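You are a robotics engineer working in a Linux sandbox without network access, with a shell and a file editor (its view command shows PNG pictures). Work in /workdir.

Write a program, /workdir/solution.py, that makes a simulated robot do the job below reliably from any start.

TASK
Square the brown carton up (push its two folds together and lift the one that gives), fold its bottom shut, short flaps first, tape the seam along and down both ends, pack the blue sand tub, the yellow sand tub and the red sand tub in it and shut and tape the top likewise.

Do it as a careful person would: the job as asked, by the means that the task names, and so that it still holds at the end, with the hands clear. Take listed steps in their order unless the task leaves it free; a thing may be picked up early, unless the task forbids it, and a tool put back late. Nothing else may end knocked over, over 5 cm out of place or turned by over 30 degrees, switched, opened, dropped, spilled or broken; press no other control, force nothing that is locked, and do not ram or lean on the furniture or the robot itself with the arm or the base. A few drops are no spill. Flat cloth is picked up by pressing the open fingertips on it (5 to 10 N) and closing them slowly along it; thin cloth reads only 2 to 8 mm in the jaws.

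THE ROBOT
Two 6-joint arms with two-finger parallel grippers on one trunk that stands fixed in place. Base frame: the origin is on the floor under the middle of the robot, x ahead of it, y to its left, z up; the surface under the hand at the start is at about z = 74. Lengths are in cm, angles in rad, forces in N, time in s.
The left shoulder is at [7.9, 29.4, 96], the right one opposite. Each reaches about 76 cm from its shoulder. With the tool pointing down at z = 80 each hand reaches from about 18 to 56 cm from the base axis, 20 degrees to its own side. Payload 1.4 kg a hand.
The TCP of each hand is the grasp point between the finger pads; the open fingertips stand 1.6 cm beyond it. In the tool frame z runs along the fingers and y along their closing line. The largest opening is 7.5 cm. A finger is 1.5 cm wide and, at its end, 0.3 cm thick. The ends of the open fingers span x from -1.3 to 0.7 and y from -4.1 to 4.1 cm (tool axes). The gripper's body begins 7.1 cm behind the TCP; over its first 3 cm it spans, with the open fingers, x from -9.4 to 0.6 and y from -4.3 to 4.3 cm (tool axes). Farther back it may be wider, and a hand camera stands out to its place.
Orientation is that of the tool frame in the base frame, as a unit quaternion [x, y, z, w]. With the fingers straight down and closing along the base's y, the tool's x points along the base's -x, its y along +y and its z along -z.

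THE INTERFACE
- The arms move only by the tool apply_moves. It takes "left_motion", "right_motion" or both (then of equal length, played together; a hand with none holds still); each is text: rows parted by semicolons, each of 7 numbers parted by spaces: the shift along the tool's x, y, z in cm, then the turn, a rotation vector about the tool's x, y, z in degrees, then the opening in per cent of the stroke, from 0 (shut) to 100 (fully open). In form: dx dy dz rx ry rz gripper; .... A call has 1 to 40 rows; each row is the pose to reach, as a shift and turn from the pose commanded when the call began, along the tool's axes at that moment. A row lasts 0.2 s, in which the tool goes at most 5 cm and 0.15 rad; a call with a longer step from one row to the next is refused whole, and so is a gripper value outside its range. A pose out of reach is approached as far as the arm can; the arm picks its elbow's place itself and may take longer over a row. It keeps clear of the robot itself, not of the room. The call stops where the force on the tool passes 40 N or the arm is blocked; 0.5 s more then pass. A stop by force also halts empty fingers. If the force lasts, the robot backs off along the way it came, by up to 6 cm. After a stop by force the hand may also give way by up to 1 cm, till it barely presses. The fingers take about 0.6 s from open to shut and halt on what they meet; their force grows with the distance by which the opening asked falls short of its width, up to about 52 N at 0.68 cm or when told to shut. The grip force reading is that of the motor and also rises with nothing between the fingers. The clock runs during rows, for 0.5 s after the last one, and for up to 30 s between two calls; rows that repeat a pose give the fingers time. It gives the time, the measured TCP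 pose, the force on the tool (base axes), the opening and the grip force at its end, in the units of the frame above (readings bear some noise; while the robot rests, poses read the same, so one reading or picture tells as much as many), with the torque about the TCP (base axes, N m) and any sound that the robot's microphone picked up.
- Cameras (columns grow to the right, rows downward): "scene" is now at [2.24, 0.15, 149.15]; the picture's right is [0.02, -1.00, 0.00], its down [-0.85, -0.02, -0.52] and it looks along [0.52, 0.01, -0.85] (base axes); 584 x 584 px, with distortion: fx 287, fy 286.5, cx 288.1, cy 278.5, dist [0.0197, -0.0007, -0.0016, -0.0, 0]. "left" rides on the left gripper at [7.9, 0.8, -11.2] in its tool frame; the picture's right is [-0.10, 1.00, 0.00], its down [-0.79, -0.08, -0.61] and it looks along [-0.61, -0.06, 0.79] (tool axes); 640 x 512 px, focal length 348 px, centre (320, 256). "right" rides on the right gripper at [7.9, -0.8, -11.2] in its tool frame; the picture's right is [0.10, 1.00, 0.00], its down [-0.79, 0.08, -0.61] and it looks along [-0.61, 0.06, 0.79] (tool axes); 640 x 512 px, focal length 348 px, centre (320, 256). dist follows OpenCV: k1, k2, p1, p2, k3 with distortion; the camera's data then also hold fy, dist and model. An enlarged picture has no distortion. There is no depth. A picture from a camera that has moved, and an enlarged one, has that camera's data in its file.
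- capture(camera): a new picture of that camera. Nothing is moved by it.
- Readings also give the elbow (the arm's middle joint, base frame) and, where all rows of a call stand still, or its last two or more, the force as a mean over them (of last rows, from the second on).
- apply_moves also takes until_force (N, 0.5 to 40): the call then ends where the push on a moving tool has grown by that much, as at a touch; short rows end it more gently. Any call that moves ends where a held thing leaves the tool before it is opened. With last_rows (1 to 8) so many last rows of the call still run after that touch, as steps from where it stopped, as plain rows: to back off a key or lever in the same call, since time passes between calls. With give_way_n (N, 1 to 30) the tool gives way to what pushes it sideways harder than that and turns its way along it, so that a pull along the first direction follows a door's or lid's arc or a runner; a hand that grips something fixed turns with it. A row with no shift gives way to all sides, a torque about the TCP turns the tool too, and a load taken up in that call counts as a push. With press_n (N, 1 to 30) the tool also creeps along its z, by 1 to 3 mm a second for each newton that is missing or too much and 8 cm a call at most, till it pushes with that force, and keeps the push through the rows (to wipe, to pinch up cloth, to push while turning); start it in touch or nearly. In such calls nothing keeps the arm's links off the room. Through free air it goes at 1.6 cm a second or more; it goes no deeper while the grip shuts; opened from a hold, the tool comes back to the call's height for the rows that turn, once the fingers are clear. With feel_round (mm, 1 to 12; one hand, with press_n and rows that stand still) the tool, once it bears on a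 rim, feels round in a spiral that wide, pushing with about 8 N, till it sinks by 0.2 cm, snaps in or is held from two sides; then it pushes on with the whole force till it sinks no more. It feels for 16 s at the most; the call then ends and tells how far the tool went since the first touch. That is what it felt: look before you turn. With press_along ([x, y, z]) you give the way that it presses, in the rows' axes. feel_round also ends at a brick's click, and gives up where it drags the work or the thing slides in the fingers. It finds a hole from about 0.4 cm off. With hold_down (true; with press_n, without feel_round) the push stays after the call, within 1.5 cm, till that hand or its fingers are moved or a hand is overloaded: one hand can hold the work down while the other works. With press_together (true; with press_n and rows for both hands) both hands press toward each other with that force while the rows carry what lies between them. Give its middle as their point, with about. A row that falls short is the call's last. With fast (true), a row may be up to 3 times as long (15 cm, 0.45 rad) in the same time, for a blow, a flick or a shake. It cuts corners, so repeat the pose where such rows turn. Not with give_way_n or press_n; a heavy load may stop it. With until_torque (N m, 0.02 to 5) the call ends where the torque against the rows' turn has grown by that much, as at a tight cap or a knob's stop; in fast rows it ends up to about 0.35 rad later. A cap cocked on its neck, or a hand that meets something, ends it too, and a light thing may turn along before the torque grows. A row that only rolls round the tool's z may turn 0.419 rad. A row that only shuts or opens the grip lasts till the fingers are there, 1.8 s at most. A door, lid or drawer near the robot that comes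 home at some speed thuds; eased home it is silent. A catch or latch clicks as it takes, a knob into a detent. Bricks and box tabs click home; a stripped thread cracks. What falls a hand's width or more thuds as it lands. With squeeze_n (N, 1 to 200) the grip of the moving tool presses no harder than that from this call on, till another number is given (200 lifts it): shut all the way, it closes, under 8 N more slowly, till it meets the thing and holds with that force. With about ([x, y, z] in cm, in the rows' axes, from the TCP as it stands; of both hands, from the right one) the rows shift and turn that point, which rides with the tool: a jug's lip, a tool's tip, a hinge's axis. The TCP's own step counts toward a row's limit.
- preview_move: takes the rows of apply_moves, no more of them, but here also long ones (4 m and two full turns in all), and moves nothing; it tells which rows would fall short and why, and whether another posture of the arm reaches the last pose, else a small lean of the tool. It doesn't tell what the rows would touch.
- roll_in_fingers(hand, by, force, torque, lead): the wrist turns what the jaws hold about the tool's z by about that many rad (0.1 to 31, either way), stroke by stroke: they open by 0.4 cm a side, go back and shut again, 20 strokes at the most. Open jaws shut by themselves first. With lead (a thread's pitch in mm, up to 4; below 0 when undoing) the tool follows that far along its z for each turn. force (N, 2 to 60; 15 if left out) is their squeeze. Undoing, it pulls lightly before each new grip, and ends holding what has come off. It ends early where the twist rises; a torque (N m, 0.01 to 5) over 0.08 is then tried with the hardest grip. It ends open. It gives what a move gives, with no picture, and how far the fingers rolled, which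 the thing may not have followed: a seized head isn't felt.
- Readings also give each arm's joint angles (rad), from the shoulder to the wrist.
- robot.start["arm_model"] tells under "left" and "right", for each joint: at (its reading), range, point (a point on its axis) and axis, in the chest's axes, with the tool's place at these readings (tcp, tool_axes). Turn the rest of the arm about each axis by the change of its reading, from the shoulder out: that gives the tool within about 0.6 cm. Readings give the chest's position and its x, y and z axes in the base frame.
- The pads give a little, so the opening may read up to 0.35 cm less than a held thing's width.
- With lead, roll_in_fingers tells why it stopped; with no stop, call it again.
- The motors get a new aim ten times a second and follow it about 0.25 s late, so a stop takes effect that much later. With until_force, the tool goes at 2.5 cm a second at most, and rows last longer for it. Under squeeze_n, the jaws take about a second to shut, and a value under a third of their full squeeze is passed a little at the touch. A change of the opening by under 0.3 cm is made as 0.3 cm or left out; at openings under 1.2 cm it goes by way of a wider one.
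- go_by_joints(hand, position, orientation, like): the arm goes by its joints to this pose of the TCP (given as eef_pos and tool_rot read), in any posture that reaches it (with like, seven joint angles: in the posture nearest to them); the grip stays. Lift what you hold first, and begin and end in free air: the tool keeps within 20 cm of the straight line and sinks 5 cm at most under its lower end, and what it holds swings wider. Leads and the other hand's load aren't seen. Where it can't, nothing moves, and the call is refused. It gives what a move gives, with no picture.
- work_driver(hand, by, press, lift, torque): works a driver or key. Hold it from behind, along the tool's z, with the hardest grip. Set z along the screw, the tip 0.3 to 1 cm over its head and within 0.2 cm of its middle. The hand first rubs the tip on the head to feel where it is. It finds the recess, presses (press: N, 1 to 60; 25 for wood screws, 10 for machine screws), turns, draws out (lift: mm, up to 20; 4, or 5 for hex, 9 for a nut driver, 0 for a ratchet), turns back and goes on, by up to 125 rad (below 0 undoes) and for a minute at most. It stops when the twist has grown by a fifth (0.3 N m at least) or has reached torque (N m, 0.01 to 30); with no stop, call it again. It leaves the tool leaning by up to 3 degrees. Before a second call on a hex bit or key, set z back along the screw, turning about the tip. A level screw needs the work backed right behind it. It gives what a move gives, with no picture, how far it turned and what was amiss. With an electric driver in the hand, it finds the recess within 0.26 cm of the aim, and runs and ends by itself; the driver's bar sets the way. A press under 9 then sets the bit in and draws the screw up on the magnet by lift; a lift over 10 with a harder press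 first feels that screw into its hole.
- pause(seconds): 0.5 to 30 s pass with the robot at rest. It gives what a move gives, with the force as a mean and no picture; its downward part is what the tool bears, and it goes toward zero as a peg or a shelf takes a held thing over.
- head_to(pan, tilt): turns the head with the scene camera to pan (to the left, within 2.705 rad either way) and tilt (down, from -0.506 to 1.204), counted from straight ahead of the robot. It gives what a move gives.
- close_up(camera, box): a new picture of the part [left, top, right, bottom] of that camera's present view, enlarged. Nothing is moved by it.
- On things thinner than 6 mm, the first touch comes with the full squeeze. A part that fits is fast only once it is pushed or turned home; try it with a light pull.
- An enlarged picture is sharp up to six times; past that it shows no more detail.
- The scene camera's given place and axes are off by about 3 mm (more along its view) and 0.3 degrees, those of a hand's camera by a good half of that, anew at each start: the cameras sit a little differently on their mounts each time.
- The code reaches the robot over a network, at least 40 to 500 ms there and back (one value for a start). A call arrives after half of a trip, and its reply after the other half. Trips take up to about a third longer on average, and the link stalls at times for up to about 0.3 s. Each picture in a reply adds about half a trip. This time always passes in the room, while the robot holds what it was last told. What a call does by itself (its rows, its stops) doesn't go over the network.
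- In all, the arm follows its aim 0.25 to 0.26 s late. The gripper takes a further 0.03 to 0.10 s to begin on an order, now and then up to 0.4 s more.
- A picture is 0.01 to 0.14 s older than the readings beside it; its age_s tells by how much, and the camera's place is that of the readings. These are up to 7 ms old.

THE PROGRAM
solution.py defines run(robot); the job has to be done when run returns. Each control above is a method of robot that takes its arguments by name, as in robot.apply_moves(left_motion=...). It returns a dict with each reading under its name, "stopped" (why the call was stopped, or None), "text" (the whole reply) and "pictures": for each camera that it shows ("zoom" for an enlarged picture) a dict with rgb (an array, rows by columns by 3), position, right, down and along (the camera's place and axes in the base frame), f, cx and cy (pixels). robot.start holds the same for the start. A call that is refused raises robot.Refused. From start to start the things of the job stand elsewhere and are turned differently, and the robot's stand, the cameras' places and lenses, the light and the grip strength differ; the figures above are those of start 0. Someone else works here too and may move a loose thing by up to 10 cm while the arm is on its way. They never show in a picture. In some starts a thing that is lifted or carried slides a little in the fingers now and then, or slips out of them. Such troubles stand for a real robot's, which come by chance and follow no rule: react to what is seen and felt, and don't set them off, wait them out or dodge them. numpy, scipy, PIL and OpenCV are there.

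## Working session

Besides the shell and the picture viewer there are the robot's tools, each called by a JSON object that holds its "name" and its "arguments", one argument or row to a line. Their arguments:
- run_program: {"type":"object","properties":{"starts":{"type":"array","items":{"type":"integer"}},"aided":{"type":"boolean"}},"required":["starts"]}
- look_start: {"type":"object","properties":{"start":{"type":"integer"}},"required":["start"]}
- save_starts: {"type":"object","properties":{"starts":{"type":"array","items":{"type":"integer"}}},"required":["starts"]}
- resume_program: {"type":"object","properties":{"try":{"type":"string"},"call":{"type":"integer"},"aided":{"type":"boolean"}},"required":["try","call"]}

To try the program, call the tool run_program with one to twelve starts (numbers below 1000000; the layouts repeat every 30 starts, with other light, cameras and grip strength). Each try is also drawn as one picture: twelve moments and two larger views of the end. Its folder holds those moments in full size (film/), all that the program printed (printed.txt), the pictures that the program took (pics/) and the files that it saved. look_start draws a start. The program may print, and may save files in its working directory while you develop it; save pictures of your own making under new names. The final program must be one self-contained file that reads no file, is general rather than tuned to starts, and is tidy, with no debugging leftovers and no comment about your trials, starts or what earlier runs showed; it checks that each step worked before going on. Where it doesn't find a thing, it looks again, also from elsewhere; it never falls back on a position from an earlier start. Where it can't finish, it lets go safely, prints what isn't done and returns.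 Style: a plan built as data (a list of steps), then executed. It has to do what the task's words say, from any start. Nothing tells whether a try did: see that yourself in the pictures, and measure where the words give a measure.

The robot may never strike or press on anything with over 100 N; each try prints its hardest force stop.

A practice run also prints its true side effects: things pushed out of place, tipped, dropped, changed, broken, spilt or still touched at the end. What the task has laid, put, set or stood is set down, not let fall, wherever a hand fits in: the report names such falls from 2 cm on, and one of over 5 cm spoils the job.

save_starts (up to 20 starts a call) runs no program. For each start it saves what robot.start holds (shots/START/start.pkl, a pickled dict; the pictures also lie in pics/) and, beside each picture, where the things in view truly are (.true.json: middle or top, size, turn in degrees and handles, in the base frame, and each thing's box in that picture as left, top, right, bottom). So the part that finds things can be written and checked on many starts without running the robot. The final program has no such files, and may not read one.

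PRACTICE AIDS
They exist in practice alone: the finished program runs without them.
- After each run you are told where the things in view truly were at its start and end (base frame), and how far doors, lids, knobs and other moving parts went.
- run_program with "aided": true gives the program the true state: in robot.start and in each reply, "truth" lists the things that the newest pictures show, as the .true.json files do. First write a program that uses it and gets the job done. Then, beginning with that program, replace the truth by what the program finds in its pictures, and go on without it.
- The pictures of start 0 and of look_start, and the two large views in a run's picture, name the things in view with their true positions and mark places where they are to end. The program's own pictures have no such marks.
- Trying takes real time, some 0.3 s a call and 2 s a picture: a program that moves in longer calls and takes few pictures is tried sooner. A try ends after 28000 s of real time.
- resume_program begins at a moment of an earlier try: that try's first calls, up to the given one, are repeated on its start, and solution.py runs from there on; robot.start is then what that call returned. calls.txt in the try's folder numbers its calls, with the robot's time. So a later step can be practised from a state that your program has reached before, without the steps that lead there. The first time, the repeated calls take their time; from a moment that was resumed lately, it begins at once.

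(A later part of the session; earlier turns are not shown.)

```bash
cd /workdir && cat src/a_base.py
```

```text
"""Erect a flat carton, tape its bottom, pack three sand tubs, and tape its top.

Lengths are in cm, forces in N, and angles in degrees except for joint angles.
"""
import math
from collections import namedtuple

import cv2
import numpy as np
from scipy import ndimage
from scipy.optimize import least_squares
from scipy.spatial.transform import Rotation

X, Y, Z = np.eye(3)
HANDS = ('left', 'right')
TABLE = 74.0
STROKE = 7.5


class Trouble(Exception):
    """A step could not be done, or did not have its effect."""


# ---------------------------------------------------------------- geometry

def vec(*values):
    return np.array(values, float)


def norm(v):
    return float(np.linalg.norm(v))


def unit(v):
    return np.asarray(v, float) / norm(v)


def cos(deg):
    return math.cos(math.radians(deg))


def sin(deg):
    return math.sin(math.radians(deg))


def toward(deg):
    return vec(cos(deg), sin(deg), 0)


def heading(v):
    return math.degrees(math.atan2(v[1], v[0]))


def wrap(deg, period=360):
    return (deg + period / 2) % period - period / 2


def level(p, z):
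    return vec(p[0], p[1], z)


def turn(axis, deg):
    return Rotation.from_rotvec(unit(axis) * math.radians(deg)).as_matrix()


def rotvec(R):
    return Rotation.from_matrix(R).as_rotvec()


def blend(R0, R1, t):
    return R0 @ Rotation.from_rotvec(t * rotvec(R0.T @ R1)).as_matrix()


def frame(z, y):
    """Tool axes with the fingers along z, closing as nearly as can be along y."""
    z = unit(z)
    y = unit(y - z * np.dot(y, z))
    return np.column_stack([np.cross(y, z), y, z])


def lean(azimuth, tilt=0.0, roll=0.0):
    """Tool axes with the fingers tilted from straight down toward an azimuth."""
    return turn(Z, azimuth) @ turn(Y, -tilt) @ np.diag([-1.0, 1.0, -1.0]) @ turn(Z, roll)


class Block(namedtuple('Block', 'centre yaw half')):
    """An upright box that the arms keep clear of when they travel."""

    def gap(self, balls):
        d = np.abs((balls[:, :3] - self.centre) @ turn(Z, self.yaw)) - self.half
        return np.linalg.norm(np.maximum(d, 0), axis=1) + np.minimum(d.max(1), 0) - balls[:, 3]


def ball_gap(a, b):
    return (np.linalg.norm(a[:, None, :3] - b[None, :, :3], axis=2) - a[:, None, 3] - b[None, :, 3]).min()


# ---------------------------------------------------------------- arms

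TCP = vec(0, 0, 0)
TIP = vec(-0.3, 0, 1.6)
WRIST = vec(-4.4, 0, -16.6)
JOINT_STIFFNESS = vec(80, 80, 80, 10, 10, 10)
FINGER_BALLS = np.array([[-0.3, 0, 0.5, 1.1], [-1.2, 0, -2, 1.6], [-2.8, 0, -5, 2.4]])
HAND_BALLS = np.array([[x, y, -8.8, 2.6] for x in (-7.2, -4.4, -1.6) for y in (-2.6, 2.6)]
                      + [[-4.4, 0, -12.5, 3.4], [*WRIST, 3.6], [2, 0, -12.5, 1.2], [5, 0, -12.5, 1.2], [8.2, 0, -12, 1.9]])

Way = namedtuple('Way', 'p R grip force', defaults=(None, None, None, None))
Way.__doc__ = 'Where the working point goes, the tool axes, the opening (%) and the push; None keeps what it was.'
NO_PUSH = vec(0, 0, 0)


class Arm:
    """One arm: its kinematics, the error of its readings, and what it has been told."""

    def __init__(self, name, model, chest):
        self.name = name
        self.used = [i for i, axis in enumerate(model['axis']) if norm(axis) > 0.5]
        self.q0 = np.array(model['at'])[self.used]
        self.low, self.high = np.array(model['range'])[self.used].T
        self.points = np.array(model['point'])[self.used] + chest
        self.axes = np.array([unit(model['axis'][i]) for i in self.used])
        self.skews = [np.cross(np.eye(3), axis) for axis in self.axes]
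        self.p0 = np.array(model['tcp']) + chest
        self.R0 = Rotation.from_matrix(np.array(model['tool_axes']).T).as_matrix()
        self.dq, self.dp = np.zeros(6), np.zeros(3)
        self.point = TIP
        self.weight, self.weight_at, self.held = 0.0, TCP, np.zeros((0, 4))
        self.q = self.width = self.command = self.aim = self.grip = None
        self.force = NO_PUSH

    def chain(self, q):
        """The tool's pose, and each joint's point and axis, as the robot reckons them."""
        R, shift, points, axes = np.eye(3), np.zeros(3), [], []
        for K, axis, p, d in zip(self.skews, self.axes, self.points, q - self.q0):
            points.append(R @ p + shift)
            axes.append(R @ axis)
            step = np.eye(3) + math.sin(d) * K + (1 - math.cos(d)) * K @ K
            shift = shift + R @ (p - step @ p)
            R = R @ step
        return R @ self.p0 + shift, R @ self.R0, np.array(points), np.array(axes)

    def fk(self, q):
        p, R = self.chain(q + self.dq)[:2]
        return p + self.dp, R

    def ik(self, p, R, q, true=True):
        """Joint angles for a TCP pose, and their margin to the limits (below 0: out of reach)."""
        dq, dp = (self.dq, self.dp) if true else (0, 0)
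        for _ in range(40):
            p1, R1, points, axes = self.chain(q + dq)
            error = np.r_[(p - dp - p1) / 20, rotvec(R @ R1.T)]
            if np.abs(error).max() < 1e-4:
                break
            J = np.vstack([np.cross(axes, p1 - points).T / 20, axes.T])
            step = np.linalg.solve(J.T @ J + 1e-4 * np.eye(6), J.T @ error)
            q = np.clip(q + step * min(1, 0.4 / np.abs(step).max()), self.low, self.high)
        miss = np.abs(error).max()
        return q, (min((q - self.low).min(), (self.high - q).min()) if miss < 3e-3 else -miss)

    def solve(self, p, R):
        wrist = p + R @ WRIST - self.points[0]
        swing = self.axes[0][2] * math.atan2(wrist[1], wrist[0])
        seeds = [self.q] + [vec(swing, *rest, 1.57, roll) for roll in (0, -1.5, 1.5)
                            for rest in ((0.5, 1.6, 0.5), (0.3, 2.2, -0.8))]
        for seed in seeds:
            q, margin = self.ik(p, R, seed)
            if margin > 0:
                break
        return q, margin

    def sag(self, q, force):
        """How far the soft joints yield while the tool carries its load and pushes with this force."""
        p, R, points, axes = self.chain(q + self.dq)
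        torque = np.cross(p + R @ self.point - points, -force) + np.cross(p + R @ self.weight_at - points, -self.weight * Z)
        return (torque * axes).sum(1) / 100 / JOINT_STIFFNESS

    def balls(self, q, grip=None):
        """Spheres (x, y, z, radius) that cover the arm and what it holds."""
        p, R, points, axes = self.chain(q + self.dq)
        spread = vec(0, (self.grip if grip is None else grip) / 200 * STROKE, 0, 0)
        tool = np.vstack([FINGER_BALLS + spread, FINGER_BALLS - spread, HAND_BALLS, self.held])
        wrist, along = p + R @ WRIST, unit(points[3] - points[2])
        across = np.cross(axes[2], along)
        knee = points[2] + 6 * along + 5.5 * across * np.sign(across[2])
        parts = [np.c_[p + tool[:, :3] @ R.T, tool[:, 3]],
                 [[*(wrist + 6.3 * unit(points[4] - wrist)), 3.7], [*points[2], 6], [*(wrist + points[3]) / 2, 3.8]],
                 np.c_[np.linspace(knee, points[3], 7), np.full(7, 3.9)],
                 np.c_[np.linspace(points[1], points[2], 7), np.full(7, 3.9)]]
        return np.vstack(parts) + np.r_[self.dp, 0]

    def at(self):
        """Where the working point is."""
        p, R = self.fk(self.q)
        return p + R @ self.point

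    def goal(self):
        """Where the working point has been sent."""
        return self.aim[0] + self.aim[1] @ self.point


# ---------------------------------------------------------------- pictures

class View:
    """A picture with its camera."""

    def __init__(self, picture):
        self.rgb = np.asarray(picture['rgb'])
        self.p = np.array(picture['position'], float)
        self.R = np.array([picture['right'], picture['down'], picture['along']], float)
        self.K = np.array([[picture['f'], 0, picture['cx']], [0, picture.get('fy', picture['f']), picture['cy']], [0, 0, 1]], float)
        self.dist = np.array(picture.get('dist', np.zeros(5)), float)

    def pixel(self, points):
        c = (np.asarray(points, float) - self.p) @ self.R.T
        depth = np.maximum(c[..., 2], 0.5)
        x, y = c[..., 0] / depth, c[..., 1] / depth
        if self.dist.any():
            k1, k2, p1, p2, k3 = self.dist
            r2 = x * x + y * y
            gain = 1 + r2 * (k1 + r2 * (k2 + r2 * k3))
            x, y = x * gain + 2 * p1 * x * y + p2 * (r2 + 2 * x * x), y * gain + p1 * (r2 + 2 * y * y) + 2 * p2 * x * y
        return np.stack([self.K[0, 0] * x + self.K[0, 2], self.K[1, 1] * y + self.K[1, 2]], -1)

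    def ray(self, pixels):
        pixels = np.asarray(pixels, float)
        flat = cv2.undistortPoints(pixels.reshape(-1, 1, 2), self.K, self.dist).reshape(-1, 2)
        return (np.c_[flat, np.ones(len(flat))] @ self.R).reshape(pixels.shape[:-1] + (3,))

    def on_level(self, pixels, z):
        d = self.ray(pixels)
        return self.p + d * ((z - self.p[2]) / d[..., 2])[..., None]

    def scale(self, point):
        """Pixels per cm at a point."""
        return self.K[0, 0] / np.maximum((np.asarray(point) - self.p) @ self.R[2], 1)


# ---------------------------------------------------------------- the robot

class Rig:
    """Moves the arms in true coordinates, with pushes, and takes pictures."""

    def __init__(self, robot):
        self.robot = robot
        start = robot.start
        start = dev_start(start)  #DEV
        chest = np.array(start['chest position'], float)
        self.arms = {hand: Arm(hand, start['arm_model'][hand], chest) for hand in HANDS}
        self.left, self.right = self.arms.values()
        self.blocks = {}
        self.scene = None
        self.sounds = ''
        self.read(start)
        for arm in self.arms.values():
            arm.grip = min(100.0, arm.width / STROKE * 100)
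            self.settle(arm)

    def read(self, reply):
        dev_read(self, reply)  #DEV
        self.sounds += ''.join(line for line in reply.get('text', '').split('\n') if line.startswith('heard:'))
        for hand, arm in self.arms.items():
            if hand + '_eef_pos' in reply:
                pose = np.array(reply[hand + '_eef_pos'], float), Rotation.from_quat(reply[hand + '_tool_rot']).as_matrix()
                arm.q = arm.ik(*pose, np.array(reply[hand + '_joint angles'])[arm.used], true=False)[0]
                arm.width = reply[hand + '_width']
        return reply

    def heard(self):
        sounds, self.sounds = self.sounds, ''
        return sounds

    @staticmethod
    def settle(arm):
        """After a stop the arm is commanded to where it stands."""
        arm.command = arm.chain(arm.q)[:2]
        arm.force = NO_PUSH
        arm.aim = arm.fk(arm.q + arm.sag(arm.q, NO_PUSH))

    def move(self, left=None, right=None, step=3.0, swing=0.11, hold=0):
        """Take one or both hands through waypoints, by so many cm and rad a row at most."""
        ways = {self.arms[hand]: [w] if isinstance(w, Way) else w for hand, w in zip(HANDS, (left, right)) if w is not None}
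        last = {arm: Way(arm.goal(), arm.aim[1], arm.grip, arm.force) for arm in ways}
        rows = {arm: [] for arm in ways}
        for k in range(max(map(len, ways.values()))):
            ahead = {arm: Way(*(old if new is None else new for old, new in zip(last[arm], w[min(k, len(w) - 1)])))
                     for arm, w in ways.items()}
            count = max(self.row_count(arm, last[arm], ahead[arm], step, swing) for arm in ways)
            for arm in ways:
                a, b = last[arm], ahead[arm]
                rows[arm] += [Way(a.p + (b.p - a.p) * t, blend(a.R, b.R, t), b.grip, a.force + (b.force - a.force) * t)
                              for t in np.arange(1, count + 1) / count]
            last = ahead
        self.play({arm: self.commands(arm, r + r[-1:] * hold) for arm, r in rows.items()})

    @staticmethod
    def row_count(arm, a, b, step, swing):
        push = norm(b.force - a.force)
        shift = max(norm(b.p - a.p) / step, norm(b.p - a.p - (b.R - a.R) @ arm.point) / 3.5)
        return max(1, math.ceil(max(shift + push / 2, norm(rotvec(a.R.T @ b.R)) / swing + push / 4) - 1e-6))

    @staticmethod
    def commands(arm, rows):
        """Each row with the pose that has to be commanded for it."""
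        q, out = arm.q, []
        for row in rows:
            q, margin = arm.ik(row.p - row.R @ arm.point, row.R, q)
            if margin < -0.02:
                log('UNREACHABLE', arm.name, np.round(row.p, 1), np.round(q, 2), round(margin, 3))  #DEV
                raise Trouble('the %s hand cannot reach its place' % arm.name)
            dev_row(arm, q, margin)  #DEV
            out.append((row, arm.chain(np.clip(q - arm.sag(q, row.force), arm.low + 0.01, arm.high - 0.01))[:2]))
        return out

    def play(self, plans):
        for first in range(0, len(next(iter(plans.values()))), 40):
            part = {arm: plan[first:first + 40] for arm, plan in plans.items()}
            motion = {}
            for arm, plan in part.items():
                p0, R0 = arm.command
                motion[arm.name + '_motion'] = ';'.join(
                    ' '.join('%.3f' % v for v in (*(R0.T @ (p - p0)), *np.degrees(rotvec(R0.T @ R)), row.grip))
                    for row, (p, R) in plan)
            try:
                reply = self.read(self.robot.apply_moves(**motion))
            except self.robot.Refused as refusal:
                raise Trouble('a move was refused: %s' % refusal) from None
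            for arm, plan in part.items():
                row, arm.command = plan[-1]
                arm.aim, arm.grip, arm.force = (row.p - row.R @ arm.point, row.R), row.grip, row.force
            dev_moved(self, part, reply)  #DEV
            if reply['stopped'] or 'out of reach' in reply['text']:
                for arm in part:
                    self.settle(arm)
                raise Trouble('a move was stopped: %s' % (reply['stopped'] or 'out of reach'))

    def clearance(self, arm, q, other, grip=None):
        balls = arm.balls(q, grip)
        return min([ball_gap(balls, other) - 1] + [block.gap(balls).min() for block in self.blocks.values()])

    def route(self, arm, end, grip):
        """Joint waypoints from where the arm is to the end, clear of the blocks and of the other arm."""
        start = arm.ik(*arm.aim, arm.q)[0]
        other = next(a.balls(a.q) for a in self.arms.values() if a is not arm)
        ends = [(arm.fk(q)[0], self.clearance(arm, q, other, grip)) for q in (start, end)]

        def steps(corners):
            return [q for a, b in zip(corners, corners[1:])
                    for q in np.linspace(a, b, 2 + int(np.abs((b - a) * (3, 3, 2.5, 1.5, 1.2, 1)).max() / 0.16))[1:]]

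        def is_clear(q):
            p = arm.fk(q)[0]
            need = min([3.5] + [gap - 0.4 + 0.3 * max(0, norm(p - at) - 2) for at, gap in ends])
            return self.clearance(arm, q, other, grip) > need

        chance = np.random.default_rng(0)
        options = [[start, end]]
        for spread in (0.15, 0.3, 0.5, 0.8):
            for _ in range(150):
                bend = chance.normal(0, spread, 6) * (0.5, 1, 1, 1, 0.5, 0.2) + chance.normal(0, spread / 4, (2, 6))
                via = start + np.outer((chance.uniform(0, 0.4), chance.uniform(0.6, 1)), end - start) + bend
                options.append([start, *np.clip(via, arm.low + 0.1, arm.high - 0.1), end])
        for corners in sorted(options, key=lambda c: np.linalg.norm(np.diff(c, axis=0), axis=1).sum()):
            path = steps(corners)
            if all(is_clear(q) for q in path[2::5]) and all(is_clear(q) for q in path):
                return path
        log('NO WAY', np.round(start, 2), np.round(end, 2), [(f1(p), round(g, 1)) for p, g in ends], [round(self.clearance(arm, q, other, grip), 1) for q in steps(options[0])])  #DEV
        raise Trouble('there is no free way for the %s hand' % arm.name)

    def travel(self, arm, way):
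        """Take one hand through free air to a waypoint."""
        end, margin = arm.solve(way.p - way.R @ arm.point, way.R)
        if margin < -0.02:
            log('UNREACHABLE travel', arm.name, np.round(way.p, 1), np.round(end, 2), round(margin, 3))  #DEV
            raise Trouble('the %s hand cannot reach its place' % arm.name)
        grip = arm.grip if way.grip is None else way.grip
        poses = [arm.fk(q) for q in self.route(arm, end, grip)]
        self.move(**{arm.name: [Way(p + R @ arm.point, R, grip, NO_PUSH) for p, R in poses]}, step=4.2, swing=0.135)

    def wait(self, seconds):
        self.read(self.robot.pause(seconds=seconds))

    def look(self, camera='scene'):
        view = View(self.read(self.robot.capture(camera=camera))['pictures'][camera])
        if camera == 'scene':
            self.scene = view
        return view

    def face(self, pan, tilt):
        self.read(self.robot.head_to(pan=pan, tilt=tilt))
        return self.look()

    def zoom(self, point, radius):
        """An enlarged picture of the scene within so many cm of a point."""
        height, width = self.scene.rgb.shape[:2]
        half = min(radius * self.scene.scale(point), min(height, width) / 2 - 1)
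        u, v = np.clip(self.scene.pixel(point), half, (width - half, height - half))
        reply = self.robot.close_up(camera='scene', box=[int(u - half), int(v - half), int(u + half), int(v + half)])
        return View(self.read(reply)['pictures']['zoom'])
```

```bash
cd /workdir && cat src/b_things.py src/d_carton.py src/e_tape.py
```

```text
# ---------------------------------------------------------------- the things

HALF_LENGTH, HALF_WIDTH, HALF_HEIGHT, FLAP, BOARD = 11.0, 7.5, 5.05, 7.5, 0.35
END, SIDE = HALF_LENGTH + BOARD, HALF_WIDTH + BOARD


class Box(namedtuple('Box', 'centre yaw')):
    """The squared carton. s runs along its seam to the left, n across it away from the robot."""

    @property
    def s(self):
        return toward(self.yaw)

    @property
    def n(self):
        return toward(self.yaw - 90)

    @property
    def rim(self):
        return self.centre + HALF_HEIGHT * Z

    def block(self, above, near=SIDE, far=SIDE):
        """The room that it takes, with flaps that stand so high above its rim."""
        top = self.rim[2] + above
        return Block(level(self.centre + (far - near) / 2 * self.n, (top + TABLE) / 2), self.yaw,
                     vec(END, (near + far) / 2, (top - TABLE) / 2))


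Gun = namedtuple('Gun', 'hub yaw')
Gun.__doc__ = "The tape gun lying on its side: the middle of its roll, and the heading from its handle to its head."

# Places on the gun, from the middle of its roll: toward its head, to its left, and up.
HANDLE = vec(-10.5, -1.8, -0.3)
ROLLER = vec(10.4, -6.1, 0)
GUN_MIDDLE = vec(-1, -1, 0)
GUN_WEIGHT = 4.5
GUN_HEIGHT = TABLE + 2.9
ROLLER_RADIUS = 1.2
GUN_BALLS = np.array([[3 * cos(a), 3 * sin(a), 0, 2.9] for a in range(0, 360, 45)]
                     + [[f, -1.8, 0, 1.9] for f in (-8, -11, -14, -17.5)] + [[*ROLLER, 2.7], [6.5, -4, 0, 2.8]])


def gun_block(gun):
    return Block(level(gun.hub + turn(Z, gun.yaw) @ vec(-3.8, -0.95, 0), GUN_HEIGHT), gun.yaw, vec(15.4, 6.4, 2.9))


# ---------------------------------------------------------------- handling the carton

PARKING = dict(left=Way(vec(22, 42, 97), lean(35, 20)), right=Way(vec(20, -50, 97), lean(-45, 10)))


def park(job, *hands):
    """Take the hands out of the scene camera's view of the work."""
    for hand in hands or HANDS:
        arm = job.rig.arms[hand]
        arm.point = TIP
        if norm(arm.goal() - PARKING[hand].p) > 1:
            job.rig.travel(arm, PARKING[hand])


def square(job):
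    """Hold the flat carton down, push its right fold toward the left one and lift it.

    The creases spring back, so the walls are taken well past upright.
    """
    rig = job.rig
    flat = see_flat(job)
    O, s, n = flat.centre, flat.s, flat.n
    rig.blocks['carton'] = Block(O - 7.5 * s, flat.yaw, vec(18.5, 12.6, 1.3))
    R_left = turn(s, -38) @ lean(flat.yaw - 180, 25)
    R_right = turn(n, 40) @ turn(s, -27) @ lean(flat.yaw - 90)
    rig.left.point, rig.right.point = vec(0.7, 0, 1.6), vec(0, -3.75, 1.6)
    pin, fold = O - 1.5 * s - 14.5 * n, O - 27.2 * s - 1.5 * n
    rig.travel(rig.left, Way(pin + 6 * Z, R_left, 0))
    rig.travel(rig.right, Way(fold + 6 * Z, R_right, 100))
    rig.move(left=Way(pin - 0.5 * Z), right=Way(fold - 0.3 * Z), step=1.5)
    pin = level(pin, rig.left.at()[2])
    rig.move(left=Way(pin + 0.7 * Z), step=1.5)
    pin = pin + 2.6 * n
    rig.move(left=[Way(pin - 1.4 * n + 0.3 * Z), Way(pin + 0.25 * Z), Way(pin + 0.7 * n - 0.9 * Z)], step=0.5)
    pin = rig.left.at()
    rig.move(left=Way(pin, force=n - 10 * Z))
    rig.move(right=Way(fold + 1.7 * s + 0.3 * Z, force=4 * s), step=0.7)
    angles()  #DEV
    if (rig.right.at() - rig.right.goal()) @ s > 1.2:
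        raise Trouble('the flat carton slid from under the left finger')
    hinge = O - HALF_LENGTH * s + 0.5 * Z - 1.5 * n
    rig.right.point = vec(0, -3.75, 1.2)

    def arc(angle, radius, push):
        out = sin(angle) * Z - cos(angle) * s
        R = R_right @ turn(Y, 15 * np.clip((angle - 70) / 50, 0, 1))
        return Way(hinge + radius * out, R, force=-push * out * max(0, 1 - angle / 90))

    rig.move(right=[arc(a, 14.5, 4) for a in range(5, 91, 5)] + [arc(a, 13.5, 4) for a in range(95, 138, 6)], step=1.5)
    angles()  #DEV
    rig.wait(6)
    rig.move(right=[arc(a, 13.5, 0) for a in range(130, 65, -10)])
    rig.move(left=[Way(force=NO_PUSH), Way(pin - 5 * n + 6 * Z)], right=Way(rig.right.goal() + 4 * Z - 4 * s))
    rig.blocks['carton'] = Block(O, flat.yaw, vec(12.5, 12.6, 15.8))
    park(job)


def stand(job):
    """Pinch the upper bottom flap of the lying carton and tumble it onto its top flaps."""
    rig, arm = job.rig, job.rig.right
    box = see_box(job)
    rig.blocks['carton'] = Block(level(box.centre, TABLE), box.yaw, vec(12, 12.6, 15.8))
    hinge = box.centre - HALF_HEIGHT * box.n + (HALF_WIDTH + BOARD / 2) * Z
    arm.point = TCP

    def pinch(hinge, tilt, yaw, grip=None):
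        R = lean(yaw - 90, tilt, 90)
        return Way(hinge - 5.5 * R[:, 2] - 5 * toward(yaw), R, grip)

    take = pinch(hinge, 60, box.yaw)
    before = hinge - 6 * box.n - 5 * box.s + Z
    rig.travel(arm, Way(before - 5 * box.n + 2 * Z, take.R, 100))
    rig.move(right=[Way(before), take], step=2)
    rig.move(right=Way(grip=0), hold=1)
    pivot = job.bench - SIDE * X

    def tumbled(angle):
        return pivot + (15.5 * sin(angle) - 17.75 * cos(angle)) * X + (17.75 * sin(angle) + 15.5 * cos(angle)) * Z

    rig.move(right=[pinch(hinge + 6 * Z, 60, box.yaw), pinch(tumbled(55) + 3 * Z - 2 * X, 20, 90)], step=2)
    rig.move(right=[pinch(tumbled(a) - 0.3 * Z - 2 * X, tilt, 90) for a, tilt in ((55, 20), (65, 20), (75, 20), (83, 22), (90, 25))]
             + [pinch(tumbled(90), 25, 90)], step=1.5)
    rig.move(right=Way(grip=60), hold=1)
    rig.move(right=Way(arm.goal() - 6 * arm.aim[1][:, 2]))
    rig.blocks['carton'] = Box(job.bench + 12.65 * Z, 90).block(FLAP)
    park(job, 'right')


def on_flap(box, inward, angle, radius, off):
    """A point on the flap that folds toward inward: so far from its crease, and so far off its outer face."""
    long = abs(inward @ box.n) > 0.5
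    crease = box.rim - (HALF_WIDTH + BOARD / 2) * inward if long else box.rim - BOARD * Z - (HALF_LENGTH + BOARD / 2) * inward
    return crease + radius * (sin(angle) * inward + cos(angle) * Z) + off * (sin(angle) * Z - cos(angle) * inward)


def folding_push(inward, angle, radius, stiffness, lag=0):
    """The push that a crease of this stiffness (N m / rad) takes; it yields from about 52 degrees on."""
    size = stiffness * math.radians(np.clip(angle, 0, 52)) / radius * 100
    return size * (cos(angle - lag) * inward - sin(angle - lag) * Z)


def spread(job):
    """Bend both long flaps outward, so that the short ones can pass between them."""
    rig = job.rig
    box = see_box(job)
    rig.blocks['carton'] = box.block(FLAP)
    s, n = box.s, box.n
    rig.left.point, rig.right.point = TCP, TIP
    R_right = lean(box.yaw - 35, 38)

    def pinch(angle, radius=6.0, grip=0):
        return Way(on_flap(box, n, angle, radius, 0) + 6.5 * s, turn(s, angle) @ lean(box.yaw - 180, 48), grip)

    def tip(angle, radius=6.0):
        return Way(on_flap(box, -n, angle, radius, -0.6) + 5 * s, R_right, 0)

    rig.travel(rig.left, pinch(-10, 12, 50))
    rig.move(left=[pinch(0, 9, 50), pinch(0, 6, 50), pinch(0)], hold=1, step=2)
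    rig.travel(rig.right, tip(22, 11))
    rig.move(right=tip(25, 6.5), step=2.5)
    sweep = range(10, -36, -5)
    rig.move(left=[pinch(min(0, a)) for a in sweep], right=[tip(a) for a in sweep], step=1, hold=6)
    rig.move(left=[pinch(-20), pinch(-8), pinch(-8)], right=[tip(-20), tip(20), tip(20, 10.5)], step=2)
    rig.move(left=[pinch(-8, 6, 50), pinch(-8, 6, 50), pinch(-10, 11, 50)], step=2)
    rig.blocks['carton'] = box.block(FLAP, SIDE + 1.5, SIDE + 1.5)
    park(job)


def fold_short_flaps(job):
    """Push both short flaps in at once, well past shut, so that they stay down."""
    rig = job.rig
    box = see_box(job)
    rig.blocks['carton'] = box.block(FLAP, SIDE + 1.5, SIDE + 1.5)
    inward = dict(left=-box.s, right=box.s)
    first = dict(left=lean(box.yaw - 155, 42), right=lean(box.yaw - 35, 40))
    last = dict(left=lean(box.yaw - 135, 40), right=lean(box.yaw - 45, 28))

    def tips(*poses):
        return {hand: [Way(on_flap(box, inward[hand], angle, radius, 0.8), blend(first[hand], last[hand], np.clip((angle - 50) / 60, 0, 1)),
                           0, folding_push(inward[hand], angle, radius, stiffness)) for angle, radius, stiffness in poses]
                for hand in HANDS}

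    for hand, (way,) in tips((-15, 11, 0)).items():
        rig.arms[hand].point = TIP
        rig.travel(rig.arms[hand], way)
    rig.move(**tips((-20, 6.6, 0)))
    rig.move(**tips(*[(a, 6.2, 0.4) for a in (*range(0, 131, 10), 138)]), step=1)
    angles()  #DEV
    rig.wait(8)
    rig.move(**tips((110, 6.2, 0.2), (85, 6.2, 0), (30, 7, 0), (10, 10, 0)))
    park(job)


def fold_long_flaps(job):
    """Push both long flaps in at once and keep them shut till their creases have set."""
    rig = job.rig
    box = see_box(job)
    rig.blocks['carton'] = box.block(FLAP, SIDE + 1.5, SIDE + 1.5)
    inward = dict(left=box.n, right=-box.n)
    R = dict(left=lean(box.yaw - 140, 56, -55), right=lean(box.yaw - 37, 56, 55))

    def tip(hand, angle, radius=6.2, stiffness=0.66):
        return Way(on_flap(box, inward[hand], angle, radius, 0.7) + 5 * box.s, R[hand], 0,
                   folding_push(inward[hand], angle, radius, stiffness, 15))

    outside = dict(left=-35, right=-24)
    for hand in HANDS:
        rig.arms[hand].point = TIP
        rig.travel(rig.arms[hand], tip(hand, outside[hand] + 6, 11.5))
    rig.move(**{hand: tip(hand, outside[hand], 6.5) for hand in HANDS})
    rig.move(**{hand: [tip(hand, a) for a in (*range(-10, 91, 10), 95)] for hand in HANDS}, step=1)
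    angles()  #DEV
    for _ in range(3):
        rig.wait(30)
    rig.move(**{hand: [tip(hand, 70, 6.2, 0.3), tip(hand, 45, 6.2, 0), tip(hand, 20, 7.5, 0), tip(hand, 10, 11, 0)] for hand in HANDS})
    rig.blocks['carton'] = box.block(5.5)
    park(job)


def carry(job, route, splay, squeeze=4.5):
    """Squeeze the carton's end walls between the hands and take it along a route.

    The route lists the carton's centre, its yaw and the pitch of the right hand about the seam.
    The right hand's two fingertips set the carton's pitch; the left hand's one is a pivot.
    """
    rig = job.rig
    rig.left.point, rig.right.point = TIP, vec(0.7, 0, 1.6)

    def hands(centre, yaw, pitch, gap=0.0, push=0.0, back=0.0):
        s = toward(yaw)
        R_left = lean(yaw - 170, 45, -90)
        R_right = turn(s, -pitch) @ frame(sin(splay) * s - cos(splay) * Z, toward(yaw - 90))
        return (Way(centre + (END + 0.35 + gap) * s - back * R_left[:, 2], R_left, 0, -push * s),
                Way(centre - (END + gap) * s - back * R_right[:, 2], R_right, 65, push * s))

    def go(*poses, **pace):
        rig.move(*map(list, zip(*poses)), **pace)

    centre, yaw, pitch = route[0]
    for arm, way in zip(rig.arms.values(), hands(centre, yaw, max(pitch, 10), 2.5, 0, 8)):
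        rig.travel(arm, way)
    go(hands(*route[0], 2.5), hands(*route[0]), hands(*route[0], 0, squeeze), step=1.5, hold=2)
    angles(); rig.zoom(centre, 22)  #DEV
    for a, b in zip(route, route[1:]):
        count = max(1, int(max(abs(b[1] - a[1]), abs(b[2] - a[2])) / 8))
        go(*[hands(*(x + (y - x) * k / count for x, y in zip(a, b)), 0, squeeze) for k in range(1, count + 1)], step=1.5, swing=0.08)
        angles()  #DEV
    rig.zoom(route[-1][0], 22)  #DEV
    centre, yaw, pitch = route[-1]
    go(hands(*route[-1]), hands(*route[-1], 2.5), hands(centre, yaw, min(pitch, 65), 2.5, 0, 8), step=2)


TAPING_YAW = 128


def turn_for_taping(job):
    """Turn the carton so that the arms work on opposite sides of its seam."""
    box = see_box(job)
    job.rig.blocks['carton'] = box.block(5.5)
    goal = Box(level(job.taping, box.centre[2]), TAPING_YAW)
    carry(job, [(box.centre, box.yaw, 60), (box.centre + Z, box.yaw, 60),
                (goal.centre + Z, goal.yaw, 60), (goal.centre - 0.2 * Z, goal.yaw, 60)], splay=18)
    job.rig.blocks['carton'] = goal.block(5.5)
    park(job)


# ---------------------------------------------------------------- the tape gun

def handle_grasp(tilt, reverse):
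    """Tool axes in the gun's own axes. Only the reversed grasp can bring the roller to both ends of the carton."""
    return frame(vec(sin(tilt), 0, -cos(tilt)), -Y if reverse else Y)


CARRYING, TAPING = handle_grasp(25, False), handle_grasp(15, True)


def at_handle(gun, grasp, above=0.0, back=0.0, grip=None):
    R = turn(Z, gun.yaw) @ grasp
    return Way(gun.hub + turn(Z, gun.yaw) @ HANDLE + above * Z - back * R[:, 2], R, grip)


def take_gun(job, grasp):
    rig, arm = job.rig, job.rig.right
    gun = see_gun(job)
    rig.blocks['gun'] = gun_block(gun)
    arm.point = TCP
    rig.travel(arm, at_handle(gun, grasp, 0, 7, 70))
    rig.move(right=at_handle(gun, grasp), step=2)
    rig.move(right=Way(grip=0), hold=2)
    del rig.blocks['gun']
    arm.weight, arm.weight_at = GUN_WEIGHT, (GUN_MIDDLE - HANDLE) @ grasp
    arm.held = np.c_[(GUN_BALLS[:, :3] - HANDLE) @ grasp, GUN_BALLS[:, 3]]
    rig.move(right=at_handle(gun, grasp, 4), step=1)


def lay_gun(job, gun, grasp):
    rig, arm = job.rig, job.rig.right
    arm.point = TCP
    rig.travel(arm, at_handle(gun, grasp, 4))
    rig.move(right=at_handle(gun, grasp, 0.3), step=1)
    arm.weight, arm.held = 0.0, arm.held[:0]
    rig.move(right=at_handle(gun, grasp), step=1)
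    rig.move(right=Way(grip=70), hold=2)
    rig.move(right=at_handle(gun, grasp, 0, 7))
    job.gun = gun
    rig.blocks['gun'] = gun_block(gun)


def ready_gun(job):
    """Turn the gun on the table, so that it can be taken the other way round."""
    take_gun(job, CARRYING)
    lay_gun(job, job.gun_rest, CARRYING)
    park(job, 'right')


def return_gun(job):
    take_gun(job, CARRYING)
    lay_gun(job, job.gun_home, CARRYING)
    park(job, 'right')


def pick_up_gun(job):
    job.box = see_box(job)
    job.rig.blocks['carton'] = job.box.block(5.5)
    take_gun(job, TAPING)


def put_down_gun(job):
    lay_gun(job, job.gun_rest, TAPING)
    park(job)


# ---------------------------------------------------------------- taping

TAIL = 6.5
FAR_TILT = -57
WALL_PUSH, TOP_PUSH = 3.8, 6.0


class Seam:
    """Places for the roller: so far along the seam from its right end, and so high over the shut flaps."""

    def __init__(self, job):
        self.rig, self.arm = job.rig, job.rig.right
        self.s, self.n = job.box.s, job.box.n
        self.corner = job.box.rim + BOARD * Z - END * self.s
        self.arm.point = (ROLLER - HANDLE) @ TAPING

    def way(self, along, up, tilt=0, ahead=0.0, down=0.0):
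        head, left = sin(tilt) * self.s - cos(tilt) * Z, -sin(tilt) * Z - cos(tilt) * self.s
        R = np.column_stack([head, left, np.cross(head, left)]) @ TAPING
        return Way(self.corner + along * self.s + up * Z, R, 0, ahead * self.s - down * Z)

    def roller(self):
        offset = self.arm.at() - self.corner
        return offset @ self.s, offset[2]

    def go(self, *places, step=1.5):
        DEV['quiet'] = 1  #DEV
        self.rig.move(right=[self.way(*place) for place in places], step=step)
        DEV['quiet'] = 0; log('t%.0f' % DEV['time'], f1(places[-1]), '-> s %.2f z %.2f n %.2f' % (*self.roller(), (self.arm.at() - self.corner) @ self.n), self.rig.heard()[6:])  #DEV
        return self.roller()


def hold_flaps(job):
    """Press both long flaps shut with the left hand's two fingertips."""
    rig, box = job.rig, job.box
    spot = box.rim + 4.5 * box.s
    rig.left.point = TIP
    rig.travel(rig.left, Way(spot + 9 * Z, lean(box.yaw - 180, 47), 75))
    rig.move(left=[Way(spot + 4.3 * Z), Way(spot + 2.5 * Z, None, 55, -6 * Z), Way(spot + 0.6 * Z, None, 40, -13 * Z)], step=1)
    angles()  #DEV
    job.box = see_box(job)
    rig.blocks['carton'] = job.box.block(0.5)


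def start_strip(job):
    """Stick the tape to the right end wall, and roll it up over the edge and onto the flaps."""
    seam = Seam(job)
    job.rig.travel(seam.arm, seam.way(-5, -TAIL + 1))
    job.rig.zoom(seam.corner, 20); gun_truth(job, seam)  #DEV
    wall = seam.go((-3, -TAIL), (-ROLLER_RADIUS - 0.6, -TAIL, 0, 2.5))[0]
    wall = seam.go((wall, -TAIL, 0, WALL_PUSH))[0]
    along, up = seam.go((wall, -2, 0, WALL_PUSH), step=1)
    for height in np.arange(-1.5, 3, 0.4):
        along, up = seam.go((wall, height, 0, WALL_PUSH))
        if along > wall + 0.8:
            break
    along, up = seam.go((max(along, wall + 2), height + 0.8, 0, 0, TOP_PUSH))
    seam.go((wall + 8.5, up, 0, 0.5, TOP_PUSH), step=1)
    job.wall = wall
    job.rig.zoom(job.box.rim, 20); angles()  #DEV


def anchor(job):
    """Move the left hand out of the gun's way, and hold the carton down by its far side."""
    rig, box = job.rig, job.box
    arm = rig.left
    rig.move(left=[Way(force=NO_PUSH), Way(arm.goal() + 3 * Z + 2 * box.s, None, 0)])
    spot = box.rim + 5 * box.s + 6 * box.n
    rig.travel(arm, Way(spot + 3.5 * Z, lean(box.yaw - 218, 56, -35), 0))
    rig.move(left=Way(spot), step=1.5)
    rig.move(left=Way(arm.at(), force=-12 * Z))
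    angles()  #DEV


def end_strip(job):
    """Roll the tape on over the left edge and down the left end wall, and tear it off."""
    seam = Seam(job)
    begin, up = seam.roller()
    edge = job.wall + ROLLER_RADIUS + 2 * END
    for t in (1 / 3, 2 / 3, 1):
        up = seam.go((begin + t * (edge - 3 - begin), up, t * FAR_TILT, 0.3, TOP_PUSH), step=1)[1]
    top = up
    job.rig.zoom(job.box.rim, 20); angles(); gun_truth(job, seam); mark(job, 'anchor_edge')  #DEV
    for ahead in np.arange(edge - 2.5, edge + 4, 0.5):
        along, up = seam.go((ahead, top, FAR_TILT, 0, 4.5))
        if up < top - 0.8:
            break
    wall = seam.go((along, min(up, top - 2), FAR_TILT, -2.5, 0))[0]
    wall = seam.go((wall, min(up, top - 2), FAR_TILT, -WALL_PUSH, 0))[0]
    low = top - ROLLER_RADIUS - TAIL
    seam.go((wall, low, FAR_TILT, -WALL_PUSH), step=1)
    job.rig.zoom(job.box.rim, 20); angles(); gun_truth(job, seam)  #DEV
    for tilt in (-47, -40, -33):  #DEV
        seam.go((wall, low, tilt, -WALL_PUSH))  #DEV
    seam.go((wall, low, FAR_TILT), (wall + 2.5, low + 1, FAR_TILT), (wall + 2.5, top + 2, FAR_TILT))
    seam.go((END, top + 3, FAR_TILT / 2), (-6, top + 3), step=3)
    job.rig.move(left=[Way(force=NO_PUSH), Way(job.rig.left.goal() + 4 * Z)])
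    park(job, 'left')
```

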